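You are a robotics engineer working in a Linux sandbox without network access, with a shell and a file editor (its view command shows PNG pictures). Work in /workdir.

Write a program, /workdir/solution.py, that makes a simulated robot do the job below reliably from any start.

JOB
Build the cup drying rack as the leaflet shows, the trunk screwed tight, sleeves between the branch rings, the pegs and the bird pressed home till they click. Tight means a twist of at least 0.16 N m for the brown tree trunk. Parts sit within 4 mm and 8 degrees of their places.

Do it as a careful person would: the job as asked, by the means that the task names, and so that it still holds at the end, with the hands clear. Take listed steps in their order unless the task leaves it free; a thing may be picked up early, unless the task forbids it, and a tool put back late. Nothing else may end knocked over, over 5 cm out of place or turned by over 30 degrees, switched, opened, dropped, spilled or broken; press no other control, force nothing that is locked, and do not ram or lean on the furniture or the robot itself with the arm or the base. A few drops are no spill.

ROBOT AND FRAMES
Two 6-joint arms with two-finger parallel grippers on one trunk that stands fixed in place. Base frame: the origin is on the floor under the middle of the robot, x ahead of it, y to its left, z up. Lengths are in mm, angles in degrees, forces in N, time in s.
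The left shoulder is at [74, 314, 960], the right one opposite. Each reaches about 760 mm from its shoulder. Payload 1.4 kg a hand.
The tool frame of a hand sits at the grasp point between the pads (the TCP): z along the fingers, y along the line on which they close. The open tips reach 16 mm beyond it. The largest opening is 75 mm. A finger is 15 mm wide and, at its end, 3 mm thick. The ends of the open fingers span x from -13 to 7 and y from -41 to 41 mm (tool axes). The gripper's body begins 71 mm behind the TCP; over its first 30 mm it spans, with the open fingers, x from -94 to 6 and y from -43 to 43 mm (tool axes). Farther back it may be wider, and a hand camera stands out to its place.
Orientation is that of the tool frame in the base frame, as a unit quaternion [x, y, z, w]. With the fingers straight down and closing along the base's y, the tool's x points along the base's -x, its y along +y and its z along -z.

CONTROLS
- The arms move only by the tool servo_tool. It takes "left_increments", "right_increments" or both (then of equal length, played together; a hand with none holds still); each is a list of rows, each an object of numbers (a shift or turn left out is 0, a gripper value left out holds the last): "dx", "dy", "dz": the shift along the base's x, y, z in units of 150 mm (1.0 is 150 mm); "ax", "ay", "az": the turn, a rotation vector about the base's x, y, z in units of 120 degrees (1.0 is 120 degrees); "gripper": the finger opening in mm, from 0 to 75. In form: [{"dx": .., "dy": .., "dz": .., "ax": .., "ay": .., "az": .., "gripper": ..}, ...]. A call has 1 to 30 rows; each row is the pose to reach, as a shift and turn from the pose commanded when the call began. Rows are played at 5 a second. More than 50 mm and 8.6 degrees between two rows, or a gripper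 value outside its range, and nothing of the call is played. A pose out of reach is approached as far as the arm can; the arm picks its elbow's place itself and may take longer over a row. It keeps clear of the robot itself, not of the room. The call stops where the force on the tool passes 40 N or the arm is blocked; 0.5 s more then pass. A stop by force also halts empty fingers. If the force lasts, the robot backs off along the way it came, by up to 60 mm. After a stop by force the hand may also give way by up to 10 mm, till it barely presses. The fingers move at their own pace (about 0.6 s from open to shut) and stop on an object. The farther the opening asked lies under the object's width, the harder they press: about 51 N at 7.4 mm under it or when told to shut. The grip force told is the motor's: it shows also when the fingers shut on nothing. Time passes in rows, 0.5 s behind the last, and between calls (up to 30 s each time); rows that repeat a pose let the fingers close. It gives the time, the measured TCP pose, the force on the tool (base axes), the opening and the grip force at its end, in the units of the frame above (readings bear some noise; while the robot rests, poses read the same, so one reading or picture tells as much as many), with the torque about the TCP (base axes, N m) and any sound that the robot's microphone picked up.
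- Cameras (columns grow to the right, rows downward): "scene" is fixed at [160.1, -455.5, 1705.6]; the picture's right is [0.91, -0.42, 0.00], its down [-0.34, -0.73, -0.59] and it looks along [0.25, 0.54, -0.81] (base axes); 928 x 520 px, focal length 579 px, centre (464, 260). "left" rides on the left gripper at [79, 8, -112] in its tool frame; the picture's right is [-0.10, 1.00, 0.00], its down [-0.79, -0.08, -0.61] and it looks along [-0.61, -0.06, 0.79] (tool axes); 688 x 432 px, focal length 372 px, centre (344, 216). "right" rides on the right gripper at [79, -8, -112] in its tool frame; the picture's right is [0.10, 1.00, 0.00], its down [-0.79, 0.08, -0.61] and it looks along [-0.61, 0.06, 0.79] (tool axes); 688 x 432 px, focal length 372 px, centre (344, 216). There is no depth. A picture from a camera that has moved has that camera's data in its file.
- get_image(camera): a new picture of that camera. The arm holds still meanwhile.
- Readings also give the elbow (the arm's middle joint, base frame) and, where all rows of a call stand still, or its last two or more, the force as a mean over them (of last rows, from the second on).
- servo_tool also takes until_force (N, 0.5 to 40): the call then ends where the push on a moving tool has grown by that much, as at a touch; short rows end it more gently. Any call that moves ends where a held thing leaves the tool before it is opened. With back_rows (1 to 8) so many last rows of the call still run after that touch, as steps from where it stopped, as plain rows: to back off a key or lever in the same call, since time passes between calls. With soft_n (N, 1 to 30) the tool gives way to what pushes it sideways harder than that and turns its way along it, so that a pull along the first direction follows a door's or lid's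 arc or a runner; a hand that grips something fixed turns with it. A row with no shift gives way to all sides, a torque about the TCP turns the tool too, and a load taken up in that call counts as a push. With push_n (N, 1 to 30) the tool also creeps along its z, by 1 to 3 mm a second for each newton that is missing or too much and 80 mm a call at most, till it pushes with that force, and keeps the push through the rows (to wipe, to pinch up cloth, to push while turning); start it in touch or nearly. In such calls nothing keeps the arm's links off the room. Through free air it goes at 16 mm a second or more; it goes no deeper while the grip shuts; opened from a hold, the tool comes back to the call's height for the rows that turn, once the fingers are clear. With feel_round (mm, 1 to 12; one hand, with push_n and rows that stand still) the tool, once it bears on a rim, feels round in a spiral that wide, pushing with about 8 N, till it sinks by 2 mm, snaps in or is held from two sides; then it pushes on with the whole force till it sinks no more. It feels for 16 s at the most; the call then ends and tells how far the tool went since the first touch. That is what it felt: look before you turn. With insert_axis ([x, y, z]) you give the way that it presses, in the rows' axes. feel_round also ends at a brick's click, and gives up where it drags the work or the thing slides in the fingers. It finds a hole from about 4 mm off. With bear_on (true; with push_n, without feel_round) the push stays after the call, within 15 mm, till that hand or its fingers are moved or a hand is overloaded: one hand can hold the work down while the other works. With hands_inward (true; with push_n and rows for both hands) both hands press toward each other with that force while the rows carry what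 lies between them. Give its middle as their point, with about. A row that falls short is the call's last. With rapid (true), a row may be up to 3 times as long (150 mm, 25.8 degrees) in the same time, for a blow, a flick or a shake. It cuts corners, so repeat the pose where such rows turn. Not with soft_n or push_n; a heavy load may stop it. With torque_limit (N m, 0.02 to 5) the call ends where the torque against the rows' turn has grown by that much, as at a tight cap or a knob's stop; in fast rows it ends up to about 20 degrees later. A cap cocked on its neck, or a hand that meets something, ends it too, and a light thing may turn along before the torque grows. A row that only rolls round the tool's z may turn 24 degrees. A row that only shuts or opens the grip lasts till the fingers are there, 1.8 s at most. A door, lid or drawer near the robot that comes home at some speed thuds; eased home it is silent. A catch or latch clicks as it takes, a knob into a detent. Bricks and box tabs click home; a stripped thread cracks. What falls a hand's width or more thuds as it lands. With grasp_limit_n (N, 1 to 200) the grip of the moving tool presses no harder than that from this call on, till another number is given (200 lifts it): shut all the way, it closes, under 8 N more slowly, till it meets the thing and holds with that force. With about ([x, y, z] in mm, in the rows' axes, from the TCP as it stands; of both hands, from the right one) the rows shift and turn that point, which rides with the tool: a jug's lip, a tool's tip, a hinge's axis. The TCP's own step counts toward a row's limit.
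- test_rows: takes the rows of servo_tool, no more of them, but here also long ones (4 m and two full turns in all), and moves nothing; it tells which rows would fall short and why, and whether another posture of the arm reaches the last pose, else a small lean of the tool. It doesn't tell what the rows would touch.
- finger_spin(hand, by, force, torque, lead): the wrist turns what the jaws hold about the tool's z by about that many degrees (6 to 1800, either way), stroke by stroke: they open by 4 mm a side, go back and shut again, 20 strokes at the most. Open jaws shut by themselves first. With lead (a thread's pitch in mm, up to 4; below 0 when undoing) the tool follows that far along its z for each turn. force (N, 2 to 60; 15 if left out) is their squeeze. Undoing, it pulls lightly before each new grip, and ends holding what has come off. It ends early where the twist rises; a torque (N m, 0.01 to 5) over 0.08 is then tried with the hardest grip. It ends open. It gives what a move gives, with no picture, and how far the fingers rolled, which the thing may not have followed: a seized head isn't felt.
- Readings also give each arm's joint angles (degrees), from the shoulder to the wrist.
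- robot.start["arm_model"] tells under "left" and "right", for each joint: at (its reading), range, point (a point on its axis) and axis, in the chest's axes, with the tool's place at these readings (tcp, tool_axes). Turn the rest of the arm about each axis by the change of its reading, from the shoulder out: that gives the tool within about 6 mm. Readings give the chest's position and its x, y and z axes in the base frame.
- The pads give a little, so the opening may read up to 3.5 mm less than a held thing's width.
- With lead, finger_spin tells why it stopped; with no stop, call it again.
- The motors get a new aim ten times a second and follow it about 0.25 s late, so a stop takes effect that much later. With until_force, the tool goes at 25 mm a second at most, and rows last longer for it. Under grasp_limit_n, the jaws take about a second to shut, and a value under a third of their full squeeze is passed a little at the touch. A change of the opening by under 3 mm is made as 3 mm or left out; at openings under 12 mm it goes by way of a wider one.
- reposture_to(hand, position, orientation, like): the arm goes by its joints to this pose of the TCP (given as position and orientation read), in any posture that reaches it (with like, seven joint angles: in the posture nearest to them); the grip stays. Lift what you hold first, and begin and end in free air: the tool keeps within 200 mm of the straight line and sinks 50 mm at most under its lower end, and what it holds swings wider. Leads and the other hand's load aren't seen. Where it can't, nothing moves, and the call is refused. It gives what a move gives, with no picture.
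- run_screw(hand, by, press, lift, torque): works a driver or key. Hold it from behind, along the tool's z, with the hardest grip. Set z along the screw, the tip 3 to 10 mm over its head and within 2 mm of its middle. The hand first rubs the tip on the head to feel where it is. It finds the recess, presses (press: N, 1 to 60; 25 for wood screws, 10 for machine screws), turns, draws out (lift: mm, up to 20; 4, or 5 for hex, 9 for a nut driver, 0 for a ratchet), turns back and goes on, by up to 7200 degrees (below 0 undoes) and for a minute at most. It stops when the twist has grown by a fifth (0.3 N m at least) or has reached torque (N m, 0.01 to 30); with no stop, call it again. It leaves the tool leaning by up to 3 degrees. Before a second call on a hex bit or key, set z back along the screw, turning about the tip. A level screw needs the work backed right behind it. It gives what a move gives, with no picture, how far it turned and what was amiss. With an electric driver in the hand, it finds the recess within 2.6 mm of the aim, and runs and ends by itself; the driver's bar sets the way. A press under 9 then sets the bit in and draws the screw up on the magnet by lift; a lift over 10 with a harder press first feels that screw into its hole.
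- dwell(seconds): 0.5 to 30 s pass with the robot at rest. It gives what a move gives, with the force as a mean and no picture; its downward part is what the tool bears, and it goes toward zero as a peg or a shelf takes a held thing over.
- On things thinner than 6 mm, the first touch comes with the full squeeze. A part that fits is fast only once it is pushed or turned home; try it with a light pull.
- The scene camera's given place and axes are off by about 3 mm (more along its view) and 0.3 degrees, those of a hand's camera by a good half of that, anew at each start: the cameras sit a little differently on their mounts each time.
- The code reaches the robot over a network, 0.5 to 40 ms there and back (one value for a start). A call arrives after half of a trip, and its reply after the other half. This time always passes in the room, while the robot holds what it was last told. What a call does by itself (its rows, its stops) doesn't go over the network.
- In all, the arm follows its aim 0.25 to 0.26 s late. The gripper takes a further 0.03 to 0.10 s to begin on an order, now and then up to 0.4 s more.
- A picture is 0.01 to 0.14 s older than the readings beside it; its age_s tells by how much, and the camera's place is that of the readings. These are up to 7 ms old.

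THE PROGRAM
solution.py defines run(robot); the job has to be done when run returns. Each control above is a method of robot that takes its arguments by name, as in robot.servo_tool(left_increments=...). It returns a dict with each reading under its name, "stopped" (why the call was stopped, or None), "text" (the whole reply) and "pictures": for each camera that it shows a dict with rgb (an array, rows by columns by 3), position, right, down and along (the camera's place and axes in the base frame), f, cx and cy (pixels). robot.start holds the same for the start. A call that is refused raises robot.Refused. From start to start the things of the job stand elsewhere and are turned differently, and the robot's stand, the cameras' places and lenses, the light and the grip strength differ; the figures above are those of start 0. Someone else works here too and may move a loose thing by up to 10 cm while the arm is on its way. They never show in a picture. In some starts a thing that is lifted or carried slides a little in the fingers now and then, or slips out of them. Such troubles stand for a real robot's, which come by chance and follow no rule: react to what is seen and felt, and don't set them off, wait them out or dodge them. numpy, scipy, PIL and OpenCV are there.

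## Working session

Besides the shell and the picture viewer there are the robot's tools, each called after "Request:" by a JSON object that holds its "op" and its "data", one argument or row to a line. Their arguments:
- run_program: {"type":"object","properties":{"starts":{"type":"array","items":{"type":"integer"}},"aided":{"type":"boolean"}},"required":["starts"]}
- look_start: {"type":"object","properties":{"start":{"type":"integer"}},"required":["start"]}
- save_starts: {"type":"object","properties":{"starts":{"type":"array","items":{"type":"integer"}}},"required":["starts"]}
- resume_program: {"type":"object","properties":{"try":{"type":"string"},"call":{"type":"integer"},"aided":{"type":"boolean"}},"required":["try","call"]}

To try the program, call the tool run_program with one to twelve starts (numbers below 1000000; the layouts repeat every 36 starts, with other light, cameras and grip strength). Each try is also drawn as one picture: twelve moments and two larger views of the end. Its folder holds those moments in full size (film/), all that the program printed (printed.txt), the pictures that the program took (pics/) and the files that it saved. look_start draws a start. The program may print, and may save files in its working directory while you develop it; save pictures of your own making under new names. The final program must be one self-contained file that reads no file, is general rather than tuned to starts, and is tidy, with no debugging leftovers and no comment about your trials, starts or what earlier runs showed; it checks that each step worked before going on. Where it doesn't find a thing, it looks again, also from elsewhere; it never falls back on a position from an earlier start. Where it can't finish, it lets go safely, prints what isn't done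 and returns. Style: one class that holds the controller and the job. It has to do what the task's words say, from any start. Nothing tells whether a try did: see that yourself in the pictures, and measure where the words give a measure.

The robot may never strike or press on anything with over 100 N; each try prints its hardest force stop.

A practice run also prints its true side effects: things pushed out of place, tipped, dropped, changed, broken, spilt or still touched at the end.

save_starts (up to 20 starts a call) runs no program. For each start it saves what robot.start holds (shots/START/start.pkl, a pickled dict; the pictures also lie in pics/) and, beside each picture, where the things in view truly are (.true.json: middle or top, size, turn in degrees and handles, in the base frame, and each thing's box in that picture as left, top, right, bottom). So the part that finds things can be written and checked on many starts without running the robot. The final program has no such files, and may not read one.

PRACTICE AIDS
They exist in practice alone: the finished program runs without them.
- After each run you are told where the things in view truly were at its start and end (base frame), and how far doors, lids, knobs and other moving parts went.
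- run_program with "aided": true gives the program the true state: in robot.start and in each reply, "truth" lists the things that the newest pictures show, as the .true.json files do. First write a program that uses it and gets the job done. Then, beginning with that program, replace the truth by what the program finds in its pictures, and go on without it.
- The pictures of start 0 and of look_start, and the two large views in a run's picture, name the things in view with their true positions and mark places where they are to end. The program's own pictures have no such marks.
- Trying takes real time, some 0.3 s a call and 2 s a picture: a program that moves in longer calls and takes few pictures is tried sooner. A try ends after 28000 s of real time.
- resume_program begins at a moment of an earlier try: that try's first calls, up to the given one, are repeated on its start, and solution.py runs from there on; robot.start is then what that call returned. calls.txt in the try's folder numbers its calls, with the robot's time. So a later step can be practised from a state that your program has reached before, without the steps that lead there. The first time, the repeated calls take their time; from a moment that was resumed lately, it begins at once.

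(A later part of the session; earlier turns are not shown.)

```bash
cd /workdir/dev; cat geo.py shapes.py kit.py
```

```text
"""Builds the cup drying rack with two soft arms, guided by the cameras on the hands."""
from types import SimpleNamespace

import cv2
import numpy as np
from scipy.optimize import least_squares
from scipy.spatial import ConvexHull, cKDTree
from scipy.spatial.transform import Rotation

# ---------------------------------------------------------------- rigid motions (mm, degrees)

X, Y, Z = np.eye(3)


def shift(x=0.0, y=0.0, z=0.0):
    """Translation; the arguments may be arrays."""
    x, y, z = np.broadcast_arrays(x, y, z)
    pose = np.tile(np.eye(4), x.shape + (1, 1))
    pose[..., :3, 3] = np.stack([x, y, z], -1)
    return pose


def turn(axis, angle):
    """Rotation about the x (0), y (1) or z (2) axis; the angle may be an array."""
    angle = np.radians(angle)
    i, j = (axis + 1) % 3, (axis + 2) % 3
    pose = np.tile(np.eye(4), np.shape(angle) + (1, 1))
    pose[..., i, i] = pose[..., j, j] = np.cos(angle)
    pose[..., j, i] = np.sin(angle)
    pose[..., i, j] = -np.sin(angle)
    return pose


def to_pose(vector):
    """Pose from a shift and a rotation vector."""
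    vector = np.asarray(vector, float)
    pose = shift(*np.moveaxis(vector[..., :3], -1, 0))
    pose[..., :3, :3] = Rotation.from_rotvec(vector[..., 3:], degrees=True).as_matrix()
    return pose


def to_vector(pose):
    spin = Rotation.from_matrix(pose[..., :3, :3]).as_rotvec(degrees=True)
    return np.concatenate([pose[..., :3, 3], spin], -1)


def apply(pose, points):
    points = np.asarray(points, float)
    if points.ndim == 1:
        return pose[..., :3, :3] @ points + pose[..., :3, 3]
    return points @ np.swapaxes(pose[..., :3, :3], -1, -2) + pose[..., None, :3, 3]


inv = np.linalg.inv
norm = np.linalg.norm


def wrap(angle, period=360.0):
    return (angle + period / 2) % period - period / 2


def yaw_of(pose):
    return np.degrees(np.arctan2(pose[..., 1, 0], pose[..., 0, 0]))


def lean_of(pose):
    return np.degrees(np.arccos(np.clip(pose[..., 2, 2], -1, 1)))


def upright(pose):
    """The pose with its lean taken out."""
    return shift(*pose[:3, 3]) @ turn(2, yaw_of(pose))


def hand_down(yaw, tilt=0.0):
    """Fingers down, the camera behind them as seen along the yaw, the tips tilted ahead."""
    return turn(2, yaw) @ turn(1, 180.0 - np.asarray(tilt, float))


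def between(first, last, fractions):
    """Poses on the straight way from one pose to another."""
    fractions = np.asarray(fractions, float)[:, None]
    step = to_vector(inv(first) @ last)
    return first @ to_pose(fractions * step)


# ---------------------------------------------------------------- the arms

HANDS = ("left", "right")
ARM_FOOT = {"left": np.array([60.0, 300.0, 960.0]), "right": np.array([60.0, -300.0, 960.0])}
SHOULDER, UPPER_ARM, FOREARM, FOREARM_BEND, WRIST = 20.0, 264.0, 252.24, 13.76, 74.0
TCP_OFFSET = np.array([44.0, 0.0, 166.3])
JOINT_LOW = np.array([-148.0, -88.0, 20.0, -88.0, -88.0, -118.0])
JOINT_HIGH = np.array([148.0, 118.0, 175.0, 88.0, 88.0, 118.0])


def forward(hand, joints):
    """Tool pose for joint angles: swing, shoulder, elbow, wrist pitch, wrist yaw, roll."""
    swing, shoulder, elbow, pitch, yaw, roll = np.moveaxis(np.asarray(joints, float), -1, 0)
    return (shift(*ARM_FOOT[hand]) @ turn(2, swing) @ shift(SHOULDER)
            @ turn(1, shoulder) @ shift(z=UPPER_ARM)
            @ turn(1, elbow - FOREARM_BEND) @ shift(z=FOREARM)
            @ turn(1, pitch + FOREARM_BEND) @ shift(z=WRIST)
            @ turn(0, yaw) @ turn(2, roll) @ shift(*TCP_OFFSET))


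def inverse(hand, pose):
    """Joint angles for a tool pose; beyond the reach the elbow angle falls under its limit."""
    wrist = apply(pose, -TCP_OFFSET) - ARM_FOOT[hand]
    swing = np.degrees(np.arctan2(wrist[..., 1], wrist[..., 0]))
    rot = (turn(2, -swing) @ pose)[..., :3, :3]
    yaw = -np.arcsin(np.clip(rot[..., 1, 2], -1, 1))
    total = np.arctan2(rot[..., 0, 2], rot[..., 2, 2]) % (2 * np.pi)
    roll = np.arctan2(rot[..., 1, 0], rot[..., 1, 1])
    out = np.hypot(wrist[..., 0], wrist[..., 1]) - SHOULDER - WRIST * np.sin(total)
    up = wrist[..., 2] - WRIST * np.cos(total)
    cosine = (out ** 2 + up ** 2 - UPPER_ARM ** 2 - FOREARM ** 2) / (2 * UPPER_ARM * FOREARM)
    bend = np.arccos(np.clip(cosine, -1, 1)) - np.maximum(cosine - 1, 0)
    shoulder = np.arctan2(out, up) - np.arctan2(FOREARM * np.sin(bend), UPPER_ARM + FOREARM * np.cos(bend))
    shoulder, bend, total, yaw, roll = map(np.degrees, (shoulder, bend, total, yaw, roll))
    elbow = bend + FOREARM_BEND
    return np.stack([swing, shoulder, elbow, total - shoulder - elbow, yaw, roll], -1)


def joint_room(joints):
    """Degrees left to the nearest joint limit."""
    return np.minimum(joints - JOINT_LOW, JOINT_HIGH - joints).min(-1)


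def jacobian(hand, joints, point=(0.0, 0.0, 0.0)):
    """Shift (mm) and turn (degrees) of a point of the tool per degree of each joint."""
    poses = forward(hand, np.vstack([joints, joints + 0.01 * np.eye(6)]))
    places = apply(poses, point)
    spins = to_vector(poses[1:] @ inv(poses[0]))[:, 3:]
    return np.hstack([places[1:] - places[0], spins]).T / 0.01


def measured(hand, reply):
    """The joint angles that agree best with a reply's joint readings and its tool pose."""
    side = -1 if hand == "left" else 1
    joints = (np.delete(reply[hand + "_joint angles"], 2) - (0, 0, 0, 0, 90, 0)) * (side, 1, 1, 1, side, side)
    pose, guess = shift(*reply[hand + "_position"]), forward(hand, joints)
    pose[:3, :3] = Rotation.from_quat(reply[hand + "_orientation"]).as_matrix()
    weights = np.array([0.4, 0.4, 0.4, 0.6, 0.6, 0.6])
    slopes = jacobian(hand, joints) * weights[:, None]
    error = np.append(pose[:3, 3] - guess[:3, 3], to_vector(pose @ inv(guess))[3:]) * weights
    return joints + np.linalg.solve(slopes.T @ slopes + np.eye(6), slopes.T @ error)


def stepped(hand, first, last, length, angle, least=1):
    """Joint angles on the way from first to last, in steps that shift and turn the tool by no more than that."""
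    poses = forward(hand, np.linspace(first, last, 5))
    steps = to_vector(inv(poses[:-1]) @ poses[1:])
    count = 4 * max(norm(steps[:, :3], axis=1).max() / length, norm(steps[:, 3:], axis=1).max() / angle)
    return np.linspace(first, last, max(least, int(np.ceil(count))) + 1)[1:]


def raised(hand, joints, height, pull):
    """Joint angles with the tool higher and drawn in towards the arm's foot."""
    pose = forward(hand, joints)
    inward = ARM_FOOT[hand][:2] - pose[:2, 3]
    return inverse(hand, shift(*(pull * inward / norm(inward)), height) @ pose)


# ---------------------------------------------------------------- shapes, as unions of convex solids

def circle(radius, z=0.0, x=0.0, y=0.0, count=36):
    angle = np.arange(count) * 2 * np.pi / count
    return np.column_stack([x + radius * np.cos(angle), y + radius * np.sin(angle), np.full(count, float(z))])


def lathe(*profile):
    """Convex solid of revolution from (height, radius) pairs."""
    return np.vstack([circle(radius, z) for z, radius in profile])


def ball(centre, radius, count=140):
    k = np.arange(count) + 0.5
    z = 1 - 2 * k / count
    ring = np.sqrt(1 - z * z)
    return np.asarray(centre) + 1.012 * np.asarray(radius) * np.column_stack(
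        [ring * np.cos(2.39996 * k), ring * np.sin(2.39996 * k), z])


def wire(points, radius):
    return [np.vstack([ball(a, radius, 90), ball(b, radius, 90)]) for a, b in zip(points, points[1:])]


def box(xs, ys, zs):
    return np.array([(x, y, z) for x in xs for y in ys for z in zs], float)


def rim(radius, z=0.0, x=0.0, y=0.0, count=20):
    """Edge of a hole: points, and directions that lead from the material into the hole."""
    return np.hstack([circle(radius, z, x, y, count), -circle(1.0, count=count)])


def ledge(first, last, outward, count):
    return np.hstack([np.linspace(first, last, count), np.tile(outward, (count, 1))])


def cloud(solids, cell=4.0):
    """Points all over the skins of solids."""
    points = [np.empty((0, 3))]
    for solid in solids:
        ends = solid[ConvexHull(solid).simplices]
        points.append(np.linspace(ends[:, 0], ends[:, 1], 24).reshape(-1, 3))
    points = np.vstack(points)
    return points[np.unique(np.round(points / cell), axis=0, return_index=True)[1]]


def model(colour, solids=(), marks=()):
    return SimpleNamespace(colour=colour, solids=list(solids), marks=np.vstack([np.empty((0, 6)), *marks]),
                           points=cloud(solids))


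def peg_model(colour, length, pin=11.0, pin_r=3.6, collar_r=7.3, collar=2.5, r=5.95, planted=False):
    solids = [lathe((pin, collar_r), (pin + collar, collar_r)), np.vstack([circle(r, pin), ball((0, 0, length - r), r)])]
    return model(colour, solids + ([] if planted else [lathe((0, pin_r - 0.8), (1.2, pin_r), (pin, pin_r))]))


def trunk_model(foot_r=14.0, grip=14.0, cone_r=10.6, shoulder=80.0, r=5.8, top=172.0):
    return model("brown", [lathe((0, foot_r), (grip, foot_r), (shoulder, cone_r)),
                           lathe((shoulder, r), (top - 1.5, r), (top, r - 1.5))])


def ring_model(colour, reach, elbow=0.75, hub_r=14.0, hub=12.2, root_z=5.5, elbow_z=9.5, tip_z=22.5, r=3.05, tip_r=4.0, hole=6.3):
    solids = [lathe((0, hub_r), (hub, hub_r))]
    for angle in (45, 135, 225, 315):
        path = apply(turn(2, angle), [(hub_r - 1, 0, root_z), (elbow * reach, 0, elbow_z), (reach, 0, tip_z)])
        solids += wire(path, r) + [ball(path[-1], tip_r)]
    return model(colour, solids, [rim(hole, hub)])


def tube_model(colour, r, height, hole):
    return model(colour, [lathe((0, r), (height, r))], [rim(hole, height, count=30)])


def hoop_model(planted=False, r=3.15, bend=18.0, top=62.0, half=6.0, length=11.0, low=54.3, high=70.7, edge=2.7):
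    angle = np.radians(np.arange(0, 91, 22.5))
    side = [(0, 35, 11.5 + r)] + [(0, 35 - bend + bend * np.cos(a), top - bend + bend * np.sin(a)) for a in angle]
    path = np.array(side + [(0, -y, z) for _, y, z in side[::-1]])
    low, high = np.array([-half, -length, low]), np.array([half, length, high])
    block = np.vstack([box(*zip(low + cut, high - cut)) for cut in edge * (1 - np.eye(3))])
    pins = [lathe((0, 1.7), (1.5, 2.7), (14, 2.7)) + (0, y, 0) for y in (-35, 35)]
    return model("white", wire(path, r) + [block] + ([] if planted else pins))


def bird_model():
    tail = apply(shift(7, 0, 20.5) @ turn(1, -18), box((0, 12.6), (-2.9, 2.9), (-2, 2)))
    return model("red", [np.vstack([lathe((0, 11), (14, 11)), ball((0, 0, 15.5), 11.4, 300)]),
                         ball((-5.2, 0, 28.2), 7.1), tail])


def posed(shape, pose):
    """The same shape, described in another frame."""
    marks = np.hstack([apply(pose, shape.marks[:, :3]), shape.marks[:, 3:] @ pose[:3, :3].T])
    return SimpleNamespace(colour=shape.colour, solids=[apply(pose, solid) for solid in shape.solids], marks=marks,
                           points=apply(pose, shape.points))


# The base: origin in the middle of its top, x towards the pegs.
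BASE_HALF = np.array([133.0, 88.0])
STUD, WELL = (14.0, 36.0), (14.0, -48.0)
YELLOW_HOLES, TEAL_HOLES = ([(x, y) for y in (-60.0, -20.0, 20.0, 60.0)] for x in (70.0, 112.0))
HOOP_PLACES = [(x, 0.0) for x in (-31.0, -58.0, -85.0, -112.0)]
BASE_EDGE = model("lawn", marks=([ledge((-124, 85 * s, 0), (124, 85 * s, 0), (0, s, 0), 50) for s in (-1, 1)]
                                 + [ledge((130 * s, -79, 0), (130 * s, 79, 0), (s, 0, 0), 34) for s in (-1, 1)]))
BASE = model("lawn", marks=([rim(9.8, 0, x, y) for x, y in YELLOW_HOLES + TEAL_HOLES]
                            + [rim(3.1, 0, x, y, 12) for x, _ in HOOP_PLACES for y in (-35, 35)]
                            + [rim(20.5, 0, *WELL, 40), BASE_EDGE.marks]))

# A finger's cross sections: z, x from, x to, inner and outer y beyond half the opening.
FINGER = np.array([(16, -6, 6, 0, 3), (0, -17, 7, 0, 6), (-30, -45, 7.5, 1, 14), (-55, -92, 8, 2, 27),
                   (-68, -94, 8, 2, 27)], float)


def hand_solids(width):
    """Fingers and gripper body in the tool frame."""
    solids = [box((-94, 9), (-45, 45), (-95, -62))]
    for side in (-1, 1):
        cuts = [box(xs, side * (width / 2 + ys), (z,)) for z, xs, ys in zip(FINGER[:, 0], FINGER[:, 1:3], FINGER[:, 3:])]
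        solids += [np.vstack(pair) for pair in zip(cuts, cuts[1:])]
    return solids


CAMERA_AT = {"left": np.array([87.0, 9.0, -123.0]), "right": np.array([87.0, -9.0, -123.0])}


def hand_distance(hand, width, points):
    """Distance of points, given in the tool frame, from the fingers, the gripper, the wrist and the camera."""
    x, y, z = np.moveaxis(points, -1, 0)

    def beyond(value, low, high):
        return np.maximum(np.maximum(low - value, value - high), 0)

    back, front, inner, outer = (np.interp(-z, -FINGER[:, 0], FINGER[:, k]) for k in range(1, 5))
    finger = ((0.7 * np.maximum(back - x, 0) + np.maximum(x - front, 0)) ** 2
              + beyond(np.abs(y) - width / 2, inner, outer) ** 2 + beyond(z, -68, 16) ** 2)
    body = beyond(x, -94, 8) ** 2 + beyond(y, -43, 43) ** 2 + beyond(z, -101, -66) ** 2
    wrist = beyond(np.hypot(x + 44, y), 0, 36) ** 2 + beyond(z, -275, -101) ** 2
    rod = np.sqrt(beyond(x, -20, 87) ** 2 + y ** 2 + (z + 124) ** 2) - 12
    camera = norm(points - CAMERA_AT[hand], axis=-1) - 21
    return np.minimum(np.sqrt(np.minimum(np.minimum(finger, body), wrist)), np.minimum(rod, camera))


# ---------------------------------------------------------------- the kit and the leaflet

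TABLE, TRAY_FLOOR, BASE_TOP = 745.0, 749.0, 765.0
TRAYS = {"left": ("purple", np.array([150.0, 110.0])), "right": ("black", np.array([150.0, 120.0]))}
TRUNK_TOP = 172.0


def kind(name, hand, shape, thick, pinch, depth, tilts, *, standing=None, floor=TRAY_FLOOR, period=5, gap=16.0,
         snaps=False, sides=None, slant=0.0):
    """A sort of part and how it is handled.

    thick is its width between the pads, which hold it pinch above its foot and depth beyond the TCP; gap is the
    further opening on the way to it. tilts are the least, best and greatest tilt of the hand, and sides the yaws of
    the hand that fit its faces. It looks the same after a turn by period, and like standing where it stands.
    """
    return SimpleNamespace(name=name, hand=hand, shape=shape, thick=thick, pinch=pinch, depth=depth, tilts=tilts,
                           standing=standing or shape, floor=floor, period=period, gap=gap, snaps=snaps, sides=sides,
                           slant=slant)


TRUNK = kind("trunk", "right", trunk_model(), 11.6, (112, 112), 0, (5, 10, 45), gap=32)
YELLOW = kind("yellow peg", "left", peg_model("yellow", 61), 11.9, (47, 47), 0, (10, 22, 45), snaps=True,
              standing=peg_model("yellow", 61, planted=True))
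TEAL = kind("teal peg", "left", peg_model("teal", 106), 11.9, (58, 86), 0, (10, 20, 45), snaps=True,
            standing=peg_model("teal", 106, planted=True))
HOOP = kind("hoop", "left", hoop_model(), 12, (64, 64), 0, (0, 12, 25), standing=hoop_model(planted=True), period=180,
            sides=(90, 270))
HOLDER = kind("holder", "right", tube_model("blue", 20, 52, 17), 40, (40, 40), 3, (0, 12, 40), slant=5.0)
GREEN, ORANGE, PINK = (kind(colour + " ring", "right", ring_model(colour, reach), 28, (10.5, 10.5), 10.5, (0, 15, 40), period=90)
                       for colour, reach in (("green", 48), ("orange", 39), ("pink", 31)))
SLEEVE = kind("sleeve", "right", tube_model("brown", 11, 20, 6.3), 22, (14, 14), 9, (0, 15, 40))
BIRD = kind("bird", "right", bird_model(), 22.4, (13, 13), 6, (0, 15, 40), period=360, snaps=True)

# Each step: the part, its place on the base, the height at which it enters and the height at which it sits.
LEAFLET = ([(TRUNK, STUD, 16.0, 0.0)]
           + [(YELLOW, hole, 0.0, -11.5) for hole in YELLOW_HOLES]
           + [(TEAL, hole, 0.0, -11.5) for hole in TEAL_HOLES]
           + [(HOOP, place, 0.0, -12.0) for place in HOOP_PLACES]
           + [(HOLDER, WELL, 0.0, -14.0)]
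           + [(part, STUD, TRUNK_TOP, seat) for part, seat in
              ((GREEN, 80.0), (SLEEVE, 92.0), (ORANGE, 112.0), (SLEEVE, 124.0), (PINK, 144.0), (BIRD, 156.0))])

FRICTION_LAG = np.array([0.35, 1.45, 0.7, 1.25, 1.1, 0.7])  # degrees by which each joint trails its aim
STIFFNESS = np.array([80.0, 80.0, 80.0, 10.0, 10.0, 10.0])  # N m per radian
IN_SIGHT = 33.0  # how far the tilt may swing a part's foot towards the camera before it leaves the picture
SHOULDER_ONLY = np.eye(6)[1]
STAND_FRONT, STAND_TOP = 152.0, 868.0  # the plate that carries the arms


def yield_under(hand, joints, point, force, twist=0.0):
    """How far the joints' aims must lead for the tool to exert a force at a point and a twist about the vertical."""
    slopes = jacobian(hand, joints, point)
    return np.degrees((np.degrees(slopes[:3].T @ force) / 1000 + slopes[5] * twist) / STIFFNESS)
```

```bash
cd /workdir/dev; cat vis.py
```

```text
# ---------------------------------------------------------------- pictures

# hue, half width of the hue band (degrees), least saturation
COLOURS = {"lawn": (90, 22, 0.22), "yellow": (48, 11, 0.50), "teal": (178, 24, 0.40), "green": (118, 20, 0.40),
           "orange": (29, 13, 0.55), "brown": (32, 14, 0.52), "pink": (338, 20, 0.22), "red": (2, 14, 0.55),
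           "blue": (211, 16, 0.45), "purple": (274, 24, 0.25)}


SWELL = 0.4


def ramp(value, low, high):
    return np.clip((value - low) / (high - low), 0, 1)


def likeness(rgb, colour):
    """How much each pixel of a float picture looks like a named colour, from 0 to 1."""
    hue, saturation, value = np.moveaxis(cv2.cvtColor(rgb, cv2.COLOR_RGB2HSV), -1, 0)
    if colour == "white":
        return ramp(saturation, 0.50, 0.35) * ramp(value, 35, 60)
    if colour == "black":
        return ramp(value / np.percentile(value, 92), 0.36, 0.26)
    middle, width, least = COLOURS[colour]
    return (ramp(np.abs(wrap(hue - middle)), width + 4, width - 4)
            * ramp(saturation, least - 0.08, least + 0.08) * ramp(value, 22, 42))


def make_view(picture, pose):
    rgb = cv2.GaussianBlur(np.asarray(picture["rgb"], np.float32), (0, 0), 0.7)
    return SimpleNamespace(rgb=rgb, pose=pose, f=picture["f"], centre=np.array([picture["cx"], picture["cy"]]) - 0.5,
                           hidden=np.zeros(rgb.shape[:2], np.uint8))


def pixels(view, seen):
    """Pixels of points that are given in the camera's frame."""
    return view.centre + view.f * seen[..., :2] / np.maximum(seen[..., 2:], 5.0)


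def project(view, points):
    return pixels(view, apply(inv(view.pose), points))


def on_level(view, pixel, z):
    """Where the rays through pixels meet the level at height z."""
    pixel = np.asarray(pixel, float)
    ray = np.concatenate([(pixel - view.centre) / view.f, np.ones(pixel.shape[:-1] + (1,))], -1) @ view.pose[:3, :3].T
    return view.pose[:3, 3] + ray * (z - view.pose[2, 3]) / np.minimum(ray[..., 2:], -1e-3)


def paint(view, solids, pose, grow=0):
    """Mask of the pixels that solids cover."""
    mask = np.zeros(view.rgb.shape[:2], np.uint8)
    to_camera = inv(view.pose) @ pose
    for solid in solids:
        seen = apply(to_camera, solid)
        if seen[:, 2].max() > 10:
            cv2.fillConvexPoly(mask, cv2.convexHull(np.round(8 * pixels(view, seen)).astype(np.int32)), 1, shift=3)
    return cv2.dilate(mask, np.ones((2 * grow + 1, 2 * grow + 1), np.uint8)) if grow else mask


def pick_out(mask, pixel, outside):
    col, row = np.round(pixel).astype(int).T
    inside = (col >= 2) & (row >= 2) & (col < mask.shape[1] - 2) & (row < mask.shape[0] - 2)
    return np.where(inside, mask[np.where(inside, row, 0), np.where(inside, col, 0)], outside)


def outline(view, shape, pose, hidden, most=None):
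    """The visible edges of a shape: points in its own frame, and their outward directions in the picture."""
    to_camera = inv(view.pose) @ pose
    points, normals = [np.empty((0, 3))], [np.empty((0, 2))]
    for solid in shape.solids:
        seen = apply(to_camera, solid)
        if seen[:, 2].min() < 15:
            continue
        flat = pixels(view, seen)
        hull = cv2.convexHull(flat.astype(np.float32), returnPoints=False).ravel()
        following = np.roll(hull, -1)
        side = flat[following] - flat[hull]
        length = norm(side, axis=1) + 1e-9
        ends = np.cumsum(length)
        along = np.arange(1.0, ends[-1], max(2.5, ends[-1] / 200))
        k = np.searchsorted(ends, along)
        part = (1 - (ends[k] - along) / length[k])[:, None]
        points.append(solid[hull[k]] * (1 - part) + solid[following[k]] * part)
        normals.append(np.column_stack([side[k, 1], -side[k, 0]]) / length[k, None])
    points, normals = np.vstack(points), np.vstack(normals)
    if shape.solids:
        free = pick_out(paint(view, shape.solids, pose), pixels(view, apply(to_camera, points)) + 2.2 * normals, 1) == 0
        points, normals = points[free], normals[free]
    if len(shape.marks):
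        spots, ways = shape.marks[:, :3], shape.marks[:, 3:]
        flat = pixels(view, apply(to_camera, spots))
        side = pixels(view, apply(to_camera, spots + 0.1 * np.cross(Z, ways))) - flat
        across = np.column_stack([side[:, 1], -side[:, 0]]) / (norm(side, axis=1, keepdims=True) + 1e-9)
        across *= np.sign(((pixels(view, apply(to_camera, spots + 0.1 * ways)) - flat) * across).sum(1))[:, None]
        points, normals = np.vstack([points, spots]), np.vstack([normals, across])
    if hidden is None:
        return points[::1 + len(points) // most], normals[::1 + len(points) // most]
    seen = apply(to_camera, points)
    free = (pick_out(hidden, pixels(view, seen), 1) == 0) & (seen[:, 2] > 15)
    return points[free], normals[free]


def find_edges(view, flat, normals, reach, colour, keep=4):
    """The likeliest edges of a colour along each normal: their offsets in pixels and their weights."""
    steps = np.arange(-reach - 6, reach + 3.01, 0.5)
    grid = (flat[:, None] + steps[None, :, None] * normals[:, None]).astype(np.float32)
    side = np.column_stack([normals[:, 1], -normals[:, 0]]).astype(np.float32)[:, None]
    rgb = sum(cv2.remap(view.rgb, grid + k * side, None, cv2.INTER_LINEAR, borderMode=cv2.BORDER_REPLICATE)
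              for k in (-1, 0, 1)) / 3

    def at(values, distance):
        """Values that many pixels outside each candidate edge."""
        return np.roll(values, -int(2 * distance), axis=1)[:, 12:-6]

    before, here, after = (norm(at(rgb, k + 1) - at(rgb, k - 1), axis=-1) for k in (-0.5, 0, 0.5))
    like, contrast = likeness(rgb, colour), here / (at(rgb, 0).mean(-1) + 25)
    # Towards its outline a glossy part takes on the tint of what is near it.
    inner, outer = np.max([at(like, -1.5), at(like, -2.5), 0.8 * at(like, -4), 0.6 * at(like, -6)], axis=0), at(like, 2.5)
    if colour == "white":
        pale = rgb.min(-1) / (rgb.max(-1) + 5)
        inner, outer = np.maximum(inner, ramp(at(pale, -2) - at(pale, 2), 0.05, 0.15)), 0.0
    weight = ((here >= before) & (here > after)) * contrast ** 2 / (contrast ** 2 + 0.09 ** 2) * inner * (1 - 0.5 * outer)
    offset = steps[12:-6] + 0.25 * (before - after) / np.minimum(before - 2 * here + after, -1e-6)
    best = np.argsort(-weight, axis=1)[:, :keep]
    return np.take_along_axis(offset, best, 1), np.take_along_axis(weight, best, 1)


def spread(shifts, turns, frame=np.eye(4)):
    """Doubt about a pose, as a factor of its covariance: standard shifts along and turns about the axes of a frame."""
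    factor = np.zeros((6, 6))
    factor[:3, :3], factor[3:, 3:] = frame[:3, :3] * shifts, frame[:3, :3] * turns
    factor[:3, 3:] = np.cross(frame[:3, 3], np.radians(factor[3:, 3:]).T).T
    return factor


def summed(*doubts):
    both = np.hstack(doubts)
    return np.linalg.cholesky(both @ both.T + 1e-9 * np.eye(6))


def fit(view, shape, pose, doubt, hidden=None, draws=1500):
    """Moves a shape, within the doubt about its pose, till its outline lies on the picture's edges.

    Gives the pose, the share of the outline that found an edge, the number of such points and the doubt left.
    """
    hidden = view.hidden if hidden is None else hidden
    result = SimpleNamespace(pose=pose, share=0.0, count=0, doubt=doubt, swell=0.0)
    doubt = np.column_stack([doubt, np.zeros(6)])  # the last unknown is how far blur swells the outline
    state, size = np.zeros(doubt.shape[1]), doubt.shape[1]
    for stage, widths in enumerate(((2.0, 1.5), (1.5, 1.0, 0.8), (0.8, 0.6, 0.6))):
        now = pose @ to_pose(doubt @ state)
        points, normals = outline(view, shape, now, hidden)
        if len(points) < 12:
            return result
        nearby = inv(view.pose) @ pose @ to_pose((state + 0.01 * np.vstack([np.zeros(size), np.eye(size)])) @ doubt.T)
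        flats = pixels(view, apply(nearby, points))
        slope = ((flats[1:] - flats[0]) * normals).sum(-1).T / 0.01
        range_px = np.median(norm(slope, axis=1))
        reach = int(np.clip(3 * range_px, 4, 30)) if stage == 0 else 4
        slope[:, -1] = SWELL
        offset, weight = find_edges(view, flats[0] + SWELL * state[-1] * normals, normals, reach, shape.colour, 6 if stage == 0 else 3)
        step = np.zeros(size)
        if stage == 0 and range_px > 0.7:
            some = slice(None, None, 1 + len(points) // 160)
            scale, dice = 1.2, np.random.default_rng(0)
            for width in (max(1.5, range_px / 3), max(1.2, range_px / 7)):
                trials = step + scale * dice.standard_normal((draws, size))
                trials[0] = step
                miss = (trials @ slope[some].T)[..., None] - offset[some]
                score = (weight[some] * np.exp(-0.5 * (miss / width) ** 2)).max(-1).mean(-1)
                step, scale = trials[np.argmax(score - 0.004 * (trials ** 2).sum(1))], 0.35
        for width in widths:
            miss = offset - (slope @ step)[:, None]
            trust = weight * np.exp(-0.25 * (miss / width) ** 2)
            best = np.arange(len(miss)), trust.argmax(1)
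            weights = trust[best] * min(1.0, 150 / len(points))
            normal = slope.T @ (slope * weights[:, None]) + np.eye(size)
            step = np.linalg.solve(normal, slope.T @ (weights * offset[best]) - state)
        state = state + step
    found = (weight * (np.abs(offset - (slope @ step)[:, None]) < 1.2)).max(1) > 0.3
    return SimpleNamespace(pose=pose @ to_pose(doubt @ state), share=found.mean(), count=int(found.sum()),
                           doubt=doubt[:, :-1] @ np.linalg.cholesky(inv(normal)[:-1, :-1]), swell=SWELL * state[-1])


def proposals(view, shape, rests, wanted, count):
    """Poses at which a shape may rest: its outline is slid over the parts of the picture that have its colour.

    rests are the ways of resting, as poses over the origin; wanted tells which places count.
    """
    like = likeness(view.rgb, shape.colour) * (view.hidden == 0)
    soft = cv2.GaussianBlur(view.rgb, (0, 0), 0.8)
    level = soft.mean(-1, keepdims=True) + 25
    slopes = [cv2.Sobel(soft, cv2.CV_32F, 1 - k, k) / (4 * level) for k in (0, 1)]
    edges = np.stack([norm(np.cos(a) * slopes[0] + np.sin(a) * slopes[1], axis=-1) for a in np.arange(8) * np.pi / 8])
    edges = np.where(view.hidden, 0.3, edges ** 2 / (edges ** 2 + 0.12 ** 2)).astype(np.float32)
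    like = np.where(view.hidden, 1.0, like).astype(np.float32)
    size = np.array(like.shape[::-1])
    slides = np.stack(np.meshgrid(*[np.arange(-24, 25, 2)] * 2), -1).reshape(-1, 2)
    cells = cv2.resize(like * (view.hidden == 0), tuple(size // 40), interpolation=cv2.INTER_AREA)
    middle, found = shape.points.mean(0), []
    for cell in np.argwhere(cells > 0.02):
        seed = (cell[::-1] + 0.5) * size / (size // 40)
        for rest in rests:
            centre = apply(rest, middle)
            places = on_level(view, seed + slides, centre[2]) - centre
            if not wanted(places[len(slides) // 2] + centre):
                continue
            pose = shift(*places[len(slides) // 2]) @ rest
            points, normals = outline(view, shape, pose, None, 70)
            if len(points) < 20:
                continue
            flat = project(view, apply(pose, points))
            way = np.round(np.arctan2(normals[:, 1], normals[:, 0]) * 8 / np.pi).astype(int) % 8
            on, within, without = (np.round(flat + k * normals + slides[:, None]).astype(int) for k in (0, -2.5, 3))
            inside = ((on > 3) & (on < size - 4)).all(-1)
            on, within, without = (np.clip(spots, 0, size - 1) for spots in (on, within, without))
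            score = edges[way, on[..., 1], on[..., 0]] * like[within[..., 1], within[..., 0]]
            if shape.colour != "white":
                score *= 1 - 0.5 * like[without[..., 1], without[..., 0]]
            score = np.where(inside, score, 0.15).mean(1)
            found.append((score.max(), shift(*places[score.argmax()]) @ rest))
    chosen = []
    for score, pose in sorted(found, key=lambda entry: -entry[0]):
        if score > 0.25 and len(chosen) < count and all(
                norm(to_vector(inv(pose) @ other) * (1, 1, 1, 0.3, 0.3, 0.3)) > 8 for other in chosen):
            chosen.append(pose)
    return chosen


def top_down(view, values, z, xs, ys):
    """A map of picture values on the level z; 0 where that is hidden or out of view."""
    grid = np.stack([*np.meshgrid(xs, ys), np.full((len(ys), len(xs)), z)], -1)
    flat = project(view, grid).astype(np.float32)
    return cv2.remap(np.where(view.hidden, 0, values).astype(np.float32), flat, None, cv2.INTER_LINEAR)


def best_rectangle(chart, xs, ys, half, yaws):
    """The place and yaw at which a rectangle covers the largest sum of a map."""
    cell, best = xs[1] - xs[0], (-np.inf, None)
    span = np.arange(-int(norm(half) / cell) - 1, int(norm(half) / cell) + 2) * cell
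    grid = np.stack([*np.meshgrid(span, span), np.zeros((len(span),) * 2)], -1)
    for yaw in yaws:
        inside = ramp(half - np.abs(apply(turn(2, -yaw), grid)[..., :2]), -cell / 2, cell / 2).prod(-1)
        _, score, _, (col, row) = cv2.minMaxLoc(cv2.filter2D(chart, -1, inside, borderType=cv2.BORDER_CONSTANT))
        if score > best[0]:
            best = score, shift(xs[col], ys[row]) @ turn(2, yaw)
    return best[0] * cell ** 2 / (4 * half.prod()), best[1]
```

```bash
cd /workdir/dev; sed -n 1,390p core.py
```

```text
class RackBuilder:
    """Controller and job. Poses are 4 x 4 matrices; a step that fails raises RuntimeError and is tried anew."""

    def __init__(self, robot):
        self.robot = robot
        self.arms = {hand: SimpleNamespace(offset=np.zeros(6), lag=FRICTION_LAG.copy(), fine=FRICTION_LAG.copy(),
                                           synced=np.ones(6, bool)) for hand in HANDS}
        self.read(robot.start)
        for hand, arm in self.arms.items():
            picture = robot.start["pictures"][hand]
            camera = shift(*picture["position"])
            axes = np.column_stack([picture[axis] for axis in ("right", "down", "along")])
            camera[:3, :3] = Rotation.from_matrix(axes).as_matrix()
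            arm.mount = inv(forward(hand, arm.read)) @ camera
            arm.aim = arm.read.copy()
        self.base, self.base_doubt = None, None
        self.trays, self.far = {}, 900.0
        self.loose, self.seated, self.held = [], [], None
        self.active, self.clicked = None, False

    # ------------------------------------------------------------ moving

    def read(self, reply):
        self.reply = reply
        for hand, arm in self.arms.items():
            arm.read, arm.width = measured(hand, reply), reply[hand + "_width"]
        news = " ".join([line for line in reply["text"].split("\n") if not line.startswith(("clock", "left_", "right_", "chest", "left joints", "right joints", "stops so far"))]) #dbg
        if news and reply is not self.robot.start: self.note("NEWS", news) #dbg

    def joints(self, hand):
        return self.arms[hand].read + self.arms[hand].offset

    def tool(self, hand):
        return forward(hand, self.joints(hand))

    def send(self, hand, aims, grip=None, pressing=False):
        """Plays aims for the joints as rows; a stop is a fault unless the hand is meant to press."""
        arm = self.arms[hand]
        start, poses = forward(hand, arm.aim), forward(hand, np.clip(aims, JOINT_LOW + 0.3, JOINT_HIGH - 0.3))
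        steps = np.hstack([(poses[:, :3, 3] - start[:3, 3]) / 150, to_vector(poses @ inv(start))[:, 3:] / 120])
        fingers = {} if grip is None else {"gripper": float(grip)}
        rows = [dict(zip(("dx", "dy", "dz", "ax", "ay", "az"), map(float, step)), **fingers) for step in steps]
        self.read(self.robot.servo_tool(**{hand + "_increments": rows}))
        arm.aim = inverse(hand, poses[-1])
        self.clicked |= any(sound in self.reply["text"] for sound in ("snap", "click"))
        if self.reply["stopped"] or "out of reach" in self.reply["text"]:
            self.note("STOP lead", (arm.aim - arm.read).round(1), self.reply[hand + "_ft_force"]) #dbg
            arm.aim = arm.read + np.clip(arm.aim - arm.read, -arm.lag, arm.lag) * (not self.reply["stopped"])
            arm.synced[:] = False
            if not pressing:
                raise RuntimeError(f"the {hand} arm stopped short ({self.reply['stopped'] or 'out of reach'})")

    def follow(self, hand, path, pace=25.0, grip=None, wait=0, free=True):
        """Leads the joints along a path; each aim runs ahead of its joint by the lag that friction causes.

        pace is the longest step in mm, and wait the number of rows given to the fingers first. From a move through
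        free air the lags are learnt.
        """
        arm = self.arms[hand]
        path = np.vstack([arm.read, np.atleast_2d(path) - arm.offset])
        if joint_room(path[1:]).min() < 0:
            raise RuntimeError(f"a pose is out of the {hand} arm's reach")
        aims, way, anchor = [arm.aim] * (1 + wait), np.zeros(6), arm.read
        slack = np.clip(arm.aim - arm.read, -arm.lag, arm.lag) * 0.6
        for first, last in zip(path, path[1:]):
            moving = np.abs(last - anchor) > 0.06
            way, anchor = np.where(moving, np.sign(last - anchor), way), np.where(moving, last, anchor)
            slack = np.where(way != 0, way * arm.lag, slack)
            for aim in stepped(hand, first, last, pace, min(6.5, pace / 3)) + slack:
                aims += list(stepped(hand, aims[-1], np.clip(aim, JOINT_LOW + 0.3, JOINT_HIGH - 0.3), 42, 7.5))
        aims, before = aims[1:] + aims[-1:] * 2, arm.read
        for k in range(0, len(aims), 30):
            self.send(hand, aims[k:k + 30], grip)
        if free:
            moved = (np.abs(arm.read - before) > 0.4) & (way != 0)
            error = arm.read + way * arm.lag - arm.aim
            arm.lag -= 0.12 * np.clip(error * way, -1, 1) * (moved & arm.synced)
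            arm.aim = arm.aim + error * moved * np.where(arm.synced, 0.25, 1.0)
            arm.synced |= moved

    def glide(self, hand, pose, pace=10.0, **options):
        """Moves the tool in a straight line."""
        now = self.tool(hand)
        count = 1 + int(norm(pose[:3, 3] - now[:3, 3]) / 20)
        self.follow(hand, inverse(hand, between(now, pose, np.arange(1, count + 1) / count)), pace, **options)

    def rise(self, hand, height, **options):
        """Moves the tool straight up, as far as the arm reaches."""
        heights = np.linspace(0, height, 8)
        room = joint_room(inverse(hand, shift(z=heights) @ self.tool(hand)))
        self.glide(hand, shift(z=heights[max(0, np.argmax(np.append(room, 0) < 2) - 1)]) @ self.tool(hand), **options)

    def fingers(self, hand, width):
        self.send(hand, [self.arms[hand].aim] * 4, width)

    def press(self, hand, force, point, drag=0.0):
        """Pushes down with a point of the tool, and drags it towards the camera's side."""
        arm = self.arms[hand]
        push = apply(turn(2, yaw_of(self.tool(hand))), (drag, 0, -force))
        aim = arm.read + yield_under(hand, self.joints(hand), point, push) + 1.5 * SHOULDER_ONLY
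        self.send(hand, np.vstack([stepped(hand, arm.aim, aim, 14, 2.5, least=3), aim, aim]), pressing=True)

    def ease(self, hand):
        """Takes the load off the arm."""
        arm = self.arms[hand]
        for _ in range(2):
            if np.any(np.abs(arm.aim - arm.read) > 0.6 * arm.lag):
                self.send(hand, stepped(hand, arm.aim, arm.read, 20, 3, least=3))

    # ------------------------------------------------------------ keeping clear

    def obstacles(self, but=None):
        points = [apply(part.pose, part.kind.shape.points) for part in self.loose if part is not but]
        points += [apply(self.base @ part.seat, part.kind.shape.points) for part in self.seated if part is not but]
        return np.vstack([np.empty((0, 3)), *points])

    def clearance(self, hand, poses, width, points):
        """Distance of the hand, at each of many poses, from points, the table, the robot's stand and the leaflet."""
        corners = apply(poses, np.vstack([box((-94, 8), (-43, 43), (-66, -101)), CAMERA_AT[hand]]))
        x, y, z = np.moveaxis(corners, -1, 0)
        stand = np.minimum(np.hypot(np.maximum(x - STAND_FRONT, 0), np.maximum(z - STAND_TOP, 0)),
                           np.hypot(x - ARM_FOOT[hand][0], y - ARM_FOOT[hand][1]) - 70)
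        gaps = np.minimum(np.minimum(stand, self.far + 0.4 * (z - TABLE) - x), z - BASE_TOP)
        gaps = np.minimum(gaps[:, :-1].min(1), gaps[:, -1] - 22)
        for k, pose in enumerate(poses):
            seen = apply(inv(pose), points)
            seen = seen[(np.abs(seen - (0, 0, -130)) < (145, 100, 185)).all(1)]
            gaps[k] = min(gaps[k], hand_distance(hand, width, seen).min(initial=40))
        return gaps

    def margin(self, hand, poses, width, points, lifts=(0.0,), up=0.0):
        """How safe each of many poses is, in mm of clearance; nearness to a joint's limit counts likewise."""
        flat = poses.reshape(-1, 4, 4)
        margins = np.minimum(*(joint_room(inverse(hand, shift(z=z) @ flat)) for z in (0.0, up))) / 2.5
        for z in lifts:
            live = margins > 0
            if live.any():
                margins[live] = np.minimum(margins[live], self.clearance(hand, shift(z=z) @ flat[live], width, points))
        return margins.reshape(poses.shape[:-2])

    def travel(self, hand, pose, grip=None):
        """Goes to a pose by the way that keeps best clear of everything; the other arm makes room first."""
        if self.active != hand:
            self.active = hand
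            self.park(HANDS[1 - HANDS.index(hand)])
        self.follow(hand, self.route(hand, pose, grip), 30.0, grip)

    def park(self, hand):
        side = 1 if hand == "left" else -1
        pose = shift(300, side * 440, 1000) @ hand_down(side * 25, 5)
        if norm(self.tool(hand)[:3, 3] - pose[:3, 3]) > 20:
            self.follow(hand, self.route(hand, pose), 30.0)

    def route(self, hand, pose, grip=None):
        ends = np.array([self.joints(hand), inverse(hand, pose)])
        ways = [ends]
        for height, pull in ((30, 0), (60, 0), (60, 60), (110, 0), (110, 70), (170, 0), (170, 90), (230, 70), (230, 150)):
            vias = np.array([raised(hand, joints, height, pull) for joints in ends])
            ways += [np.vstack([ends[0], via, ends[1]]) for via in (vias, vias[0], vias[1]) if joint_room(via).min() > 2]
        points, width = self.obstacles()[::3], max(self.arms[hand].width, grip or 0)
        load = np.array([[0.0, 0.0, 16.0]])
        if self.held and self.held.hand == hand:
            load = np.vstack([load, apply(self.held.grasp, self.held.kind.shape.points[::6])])
        tree, best = cKDTree(np.vstack([points, [0, 0, 0]])), (np.inf, None)
        for way in ways:
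            joints = np.vstack([stepped(hand, first, last, 16, 5) for first, last in zip(way, way[1:])])
            if len(joints) >= best[0]:
                continue
            poses = forward(hand, joints)
            carried = apply(poses, load)
            gaps = np.minimum(tree.query(carried, distance_upper_bound=40)[0], carried[..., 2] - BASE_TOP).min(1)
            gaps = np.minimum(gaps, self.clearance(hand, poses, width, points))
            cost = len(joints) + (np.maximum(32 - gaps, 0) ** 3).sum() / 150
            if cost < best[0]:
                best = cost, way[1:]
                worst = gaps.min(), gaps[2:-3].min(initial=99) #dbg
        if worst[1] < 15: self.note("route", len(best[1]), "gap %.0f %.0f" % worst) #dbg
        return best[1]

    # ------------------------------------------------------------ seeing

    def look(self, hand):
        arm, tool = self.arms[hand], self.tool(hand)
        view = make_view(self.robot.get_image(camera=hand)["pictures"][hand], tool @ arm.mount)
        view.hand, view.read, view.tool = hand, arm.read, tool
        view.hidden = paint(view, hand_solids(arm.width), tool, 5)
        self.keep(view) #dbg
        return view

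    def look_at(self, hand, target, height, aside=0.0):
        """Takes a picture of a place from about that height, from a direction that lies aside of the arm's own."""
        out = target[:2] - ARM_FOOT[hand][:2]
        yaw, tilt, z, back = np.meshgrid(np.degrees(np.arctan2(out[1], out[0])) + aside * np.linspace(1, 0, 4),
                                         np.arange(0, 36, 5.0), height + np.array([0, 30, 60]), (0, 40, -40))
        behind = apply(hand_down(0, tilt), self.arms[hand].mount[:3, 3])
        reach = (z + behind[..., 2] - target[2]) * np.tan(np.radians(tilt + 27)) + behind[..., 0] + back
        poses = shift(target[0], target[1], z) @ turn(2, yaw) @ shift(-reach) @ hand_down(0, tilt)
        wish = tilt / 10 + np.abs(yaw - yaw.flat[0]) / 12 + (z - height) / 25 + np.abs(back) / 15
        margins = self.margin(hand, poses, 75, self.obstacles()[::3])
        gaps = self.clearance(hand, poses.reshape(-1, 4, 4), 75, self.obstacles()[::9]).reshape(yaw.shape)
        best = np.argmax(5 * np.minimum(margins, 3) + 0.5 * np.minimum(gaps, 25) - wish)
        self.travel(hand, poses.reshape(-1, 4, 4)[best], grip=75)
        return self.look(hand)

    def cover(self, view, parts, grow=4):
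        """What the hand and some seated parts hide."""
        hidden = view.hidden.copy()
        for part in parts:
            hidden |= paint(view, part.kind.standing.solids, self.base @ part.seat, grow)
        return hidden

    def search_base(self, view):
        """The base anywhere in a picture: its rough place, and its fit if that is sound."""
        xs, ys = np.arange(120, 760, 6.0), np.arange(-330, 380, 6.0)
        chart = top_down(view, 1.5 * likeness(view.rgb, "lawn") - 0.5, BASE_TOP, xs, ys)
        covered, rough = best_rectangle(chart, xs, ys, BASE_HALF - 3, np.arange(0, 180, 6))
        if covered < 0.1:
            return None, None
        rough, fits = shift(z=BASE_TOP) @ rough, []
        for flip in (0, 180):
            for along in (0, -14, 14):
                pose = rough @ shift(along) @ turn(2, flip)
                hidden = view.hidden.copy()
                for part in self.seated:
                    hidden |= paint(view, part.kind.standing.solids, pose @ part.seat, 8)
                found = fit(view, BASE_EDGE, pose, spread((10, 10, 16), 4), hidden, draws=4000)
                found = fit(view, BASE, found.pose, summed(2 * found.doubt, spread(3, 1.2)), hidden, draws=3000)
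                fits.append(fit(view, BASE, found.pose, spread(2, 1), hidden))
        best = max(fits, key=lambda found: found.share)
        self.note("search base %.2f %d" % (best.share, best.count), to_vector(best.pose)); self.show(view, [(BASE, best.pose)]) #dbg
        return rough, best if best.share > 0.8 and best.count > 120 else None

    def find_base(self, hand):
        """Looks for the base, from one side after another, and notes where it stands."""
        middle = np.array([430.0, 20.0, BASE_TOP])
        target = middle if self.base is None else self.base[:3, 3]
        for aside in (0, 0, 35, -35, 20, -20):
            view = self.look_at(hand, target, 985 if self.base is None or self.seated else 940, aside)
            rough, found = self.search_base(view)
            if found:
                self.set_base(found.pose)
                return view, found
            target = middle if rough is None else rough[:3, 3]
        raise RuntimeError("the base was not found")

    def set_base(self, pose):
        self.base, self.base_doubt = shift(*pose[:2, 3], BASE_TOP) @ turn(2, yaw_of(pose)), None

    def see_rack(self, view, load=0, play=1.0, stack=False):
        """Refines the base's pose from its marks and, if asked, from what stands on the stud; play is how far it may have slid."""
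        camera = inv(self.base) @ view.pose
        doubt = spread(2.5, 0.7, camera) if self.base_doubt is None else summed(self.base_doubt, spread(0.3, 0.08, camera))
        doubt = summed(doubt, spread((play, play, 0), (0, 0, 0.5 * play)))
        found = fit(view, BASE, self.base, doubt, self.cover(view, self.seated) | load)
        sure = found.share > 0.7 and found.count > 30
        text = "base %.2f/%d" % (found.share, found.count); before = self.base; items = [(BASE, found.pose)] #dbg
        if sure:
            self.base, doubt = found.pose, found.doubt
        pile = [part for part in self.seated if norm(part.seat[:2, 3] - STUD) < 5] if stack else []
        for part in pile:
            others = [other for other in pile if other.seat[2, 3] > part.seat[2, 3] + 5]
            found = fit(view, posed(part.kind.shape, part.seat), self.base, summed(doubt, spread(0.15, 0.1, part.seat)),
                        self.cover(view, others, 2) | load)
            text += " %s %.2f/%d" % (part.kind.name[:3], found.share, found.count); items.append((part.kind.shape, found.pose @ part.seat)) #dbg
            if found.share > 0.6 and found.count > 25:
                self.base, doubt, sure = found.pose, found.doubt, True
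        self.base_doubt = doubt
        self.text = text + " by %s" % to_vector(inv(before) @ self.base).round(1); self.items = items #dbg
        return sure

    def calibrate(self):
        """Finds each arm's joint offsets from several pictures of the base."""
        sights = []
        for hand in ("left", "right"):
            view, found = self.find_base(hand)
            for aside, tilt, back, height in ((50, 0, 70, 150), (-40, 0, 90, 130), (0, 20, 60, 160), (0, -10, 60, 100), (None,) * 4):
                if found.share > 0.8 and found.count > 60:
                    sights.append((hand, view.read, inv(view.pose) @ found.pose))
                    shifts = self.solve_offsets(sights)
                if aside is None:
                    break
                out = self.base[:3, 3] - ARM_FOOT[hand]
                pose = (shift(*self.base[:3, 3]) @ turn(2, aside + np.degrees(np.arctan2(out[1], out[0])))
                        @ shift(-back, 0, height) @ hand_down(0, tilt))
                poses = shift(*np.outer(-out[:2] / norm(out[:2]), np.arange(0, 160, 10))) @ pose
                room = joint_room(inverse(hand, poses))
                self.travel(hand, poses[np.argmax(np.minimum(room, 4))])
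                view = self.look(hand)
                found = fit(view, BASE, self.base, spread(6, 1.6, inv(self.base) @ view.pose), draws=3000)
                self.note("calib %.2f %d" % (found.share, found.count)) if found.share < .9 else 0 #dbg
        for hand, own in zip(HANDS, shifts):
            self.arms[hand].mount = shift(*own) @ self.arms[hand].mount

    def solve_offsets(self, sights):
        """Joint offsets and the base's pose that explain all sights of it; gives the shifts of the cameras."""
        def misfit(values):
            base, own = shift(*values[:3]) @ turn(2, values[3]), dict(zip(HANDS, values[4:].reshape(2, 9)))
            errors = [own[hand] / (0.7, 0.8, 1.0, 2.0, 1.5, 2.0, 1.2, 1.2, 1.2) for hand in HANDS] + [[values[2] - BASE_TOP]]
            for hand, joints, seen in sights:
                camera = forward(hand, joints + own[hand][:6]) @ shift(*own[hand][6:]) @ self.arms[hand].mount
                errors.append(to_vector(seen @ inv(base) @ camera) / (1, 1, 1, 0.2, 0.2, 0.2))
            return np.concatenate(errors)

        start = np.concatenate([self.base[:3, 3], [yaw_of(self.base)], np.zeros(18)])
        result = least_squares(misfit, start, loss="soft_l1", f_scale=1.5)
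        self.set_base(shift(*result.x[:3]) @ turn(2, result.x[3]))
        for hand, own in zip(HANDS, result.x[4:].reshape(2, 9)):
            self.arms[hand].offset = own[:6]
        if len(sights) > 8: self.note("offsets", result.x[4:].round(1), "rms", result.fun[19:].reshape(-1, 6).std(0).round(1)) #dbg
        return result.x[4:].reshape(2, 9)[:, 6:]

    def survey(self, hand):
        """Finds a hand's tray and the parts in it."""
        side, (colour, half) = 1 if hand == "left" else -1, TRAYS[hand]
        xs, ys = np.arange(170, 780, 4.0), side * 300 + np.arange(-340, 340, 4.0)
        target, chart = np.array([self.base[0, 3], self.base[1, 3] + side * 290, TRAY_FLOOR]), 0
        kinds = list({id(step[0]): step[0] for step in LEAFLET if step[0].hand == hand}.values())
        for k, (aside, across) in enumerate(((0, 0), (0, 70), (0, -70), (30, 0), (-30, 0), (20, 90), (-20, -90))):
            view = self.look_at(hand, target + side * across * Y, 965, aside)
            chart = chart + top_down(view, likeness(view.rgb, colour) - 0.05, TRAY_FLOOR + 4, xs, ys)
            covered, self.trays[hand] = best_rectangle(np.clip(chart, -0.1, 1), xs, ys, half, np.arange(-16, 16.1, 2))
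            target = self.trays[hand][:3, 3] + TRAY_FLOOR * Z
            self.note("tray %.2f" % covered, to_vector(self.trays[hand])[[0, 1, 5]]) #dbg
            for sort in kinds:
                self.spot(view, sort, lambda place: norm(place[:2] - target[:2]) < 260)
            self.show(view, [(p.kind.standing, p.pose) for p in self.loose]) #dbg
            if k >= 2 and not any(map(self.missing, kinds)):
                break

    def missing(self, sort):
        """How many parts of a sort are still to be found."""
        return sum(step[0] is sort for step in LEAFLET) - sum(part.kind is sort for part in self.loose + self.seated)

    def spot(self, view, sort, wanted):
        """Adds the standing parts of a sort that a picture shows to the loose ones, or betters their poses."""
        step = {5: 5, 90: 10, 180: 9, 360: 45}[sort.period]
        yaws = np.arange(-18, 19, step) + 90 if sort is HOOP else np.arange(0, sort.period, step)
        fits = [fit(view, sort.standing, pose, spread((4, 4, 1), (0.7, 0.7, step / 2)))
                for pose in proposals(view, sort.standing, shift(z=sort.floor) @ turn(2, yaws), wanted, 10)]
        taken = self.cover(view, self.seated, 0)
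        for found in sorted(fits, key=lambda found: -found.share ** 3 * found.count):
            whole = len(outline(view, sort.standing, found.pose, None, 10000)[0])
            body, worth = paint(view, sort.standing.solids, found.pose), found.share ** 3 * found.count / max(whole, 1)
            if found.share < 0.8 or found.count < max(25, 0.55 * whole) or (body & taken).sum() > 0.4 * body.sum():
                continue
            taken |= body
            rivals = [part for part in self.loose if norm(part.pose[:2, 3] - found.pose[:2, 3]) < 21]
            if not rivals and not self.missing(sort):
                rivals = sorted((part for part in self.loose if part.kind is sort), key=lambda part: part.worth)[:1]
                if not rivals:
                    return
            if all(part.worth < worth for part in rivals) and (self.missing(sort) or any(part.kind is sort for part in rivals)):
                self.loose = [part for part in self.loose if not any(part is rival for rival in rivals)]
                self.loose.append(SimpleNamespace(kind=sort, pose=upright(found.pose), worth=worth))

    def search(self, sort, near):
        """Looks for a part round a place, then all over the table."""
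        side = 1 if sort.hand == "left" else -1
        tray, base = self.trays[sort.hand][:3, 3], self.base[:3, 3]
        for place, aside in ((near, 0), (near + 60 * Y, 30), (near - 60 * Y, -30), (tray + side * 60 * Y, 0), ((tray + base) / 2, 0), (base, 0)):
            view = self.look_at(sort.hand, np.append(place[:2], TRAY_FLOOR), 940, aside)
            self.spot(view, sort, lambda place: 170 < place[0] < self.far + 30 and abs(place[1]) < 640)
            self.show(view, [(p.kind.standing, p.pose) for p in self.loose]) #dbg
            if not self.missing(sort):
                return

    # ------------------------------------------------------------ the base

    def work_place(self):
        """Where the base can be turned between the trays, and how it must stand for both arms to reach all of it."""
        middles = [tray[0, 3] for tray in self.trays.values()]
        x, y = (grid.ravel() for grid in np.meshgrid(min(middles) + np.arange(-80, 100, 5.0), np.arange(-200, 260, 2.0)))
        spots = shift(x, y, BASE_TOP)
        gaps = np.min([norm(np.maximum(np.abs((inv(self.trays[hand]) @ spots)[:, :2, 3]) - TRAYS[hand][1], 0), axis=1)
                       for hand in HANDS], axis=0) - 157
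        near = np.abs(x - np.minimum(390, 385 + 0.5 * y))
        spot = spots[np.argmax(np.minimum(gaps, 20) - 0.01 * np.abs(y - 30) - 0.4 * near)]
        self.note("gap", gaps.max()) #dbg
        bearings = [np.degrees(np.arctan2(*(spot[:2, 3] - ARM_FOOT[hand][:2])[::-1])) for hand in HANDS]
        return spot @ turn(2, np.mean(bearings) + 45)

    def bring_base(self):
        goal = self.work_place()
        for _ in range(8):
            self.find_base(self.active)
            away, angle = goal[:3, 3] - self.base[:3, 3], wrap(yaw_of(goal) - yaw_of(self.base))
            self.note("base off", away, angle) #dbg
            if norm(away) < 12 and abs(angle) < 7:
```

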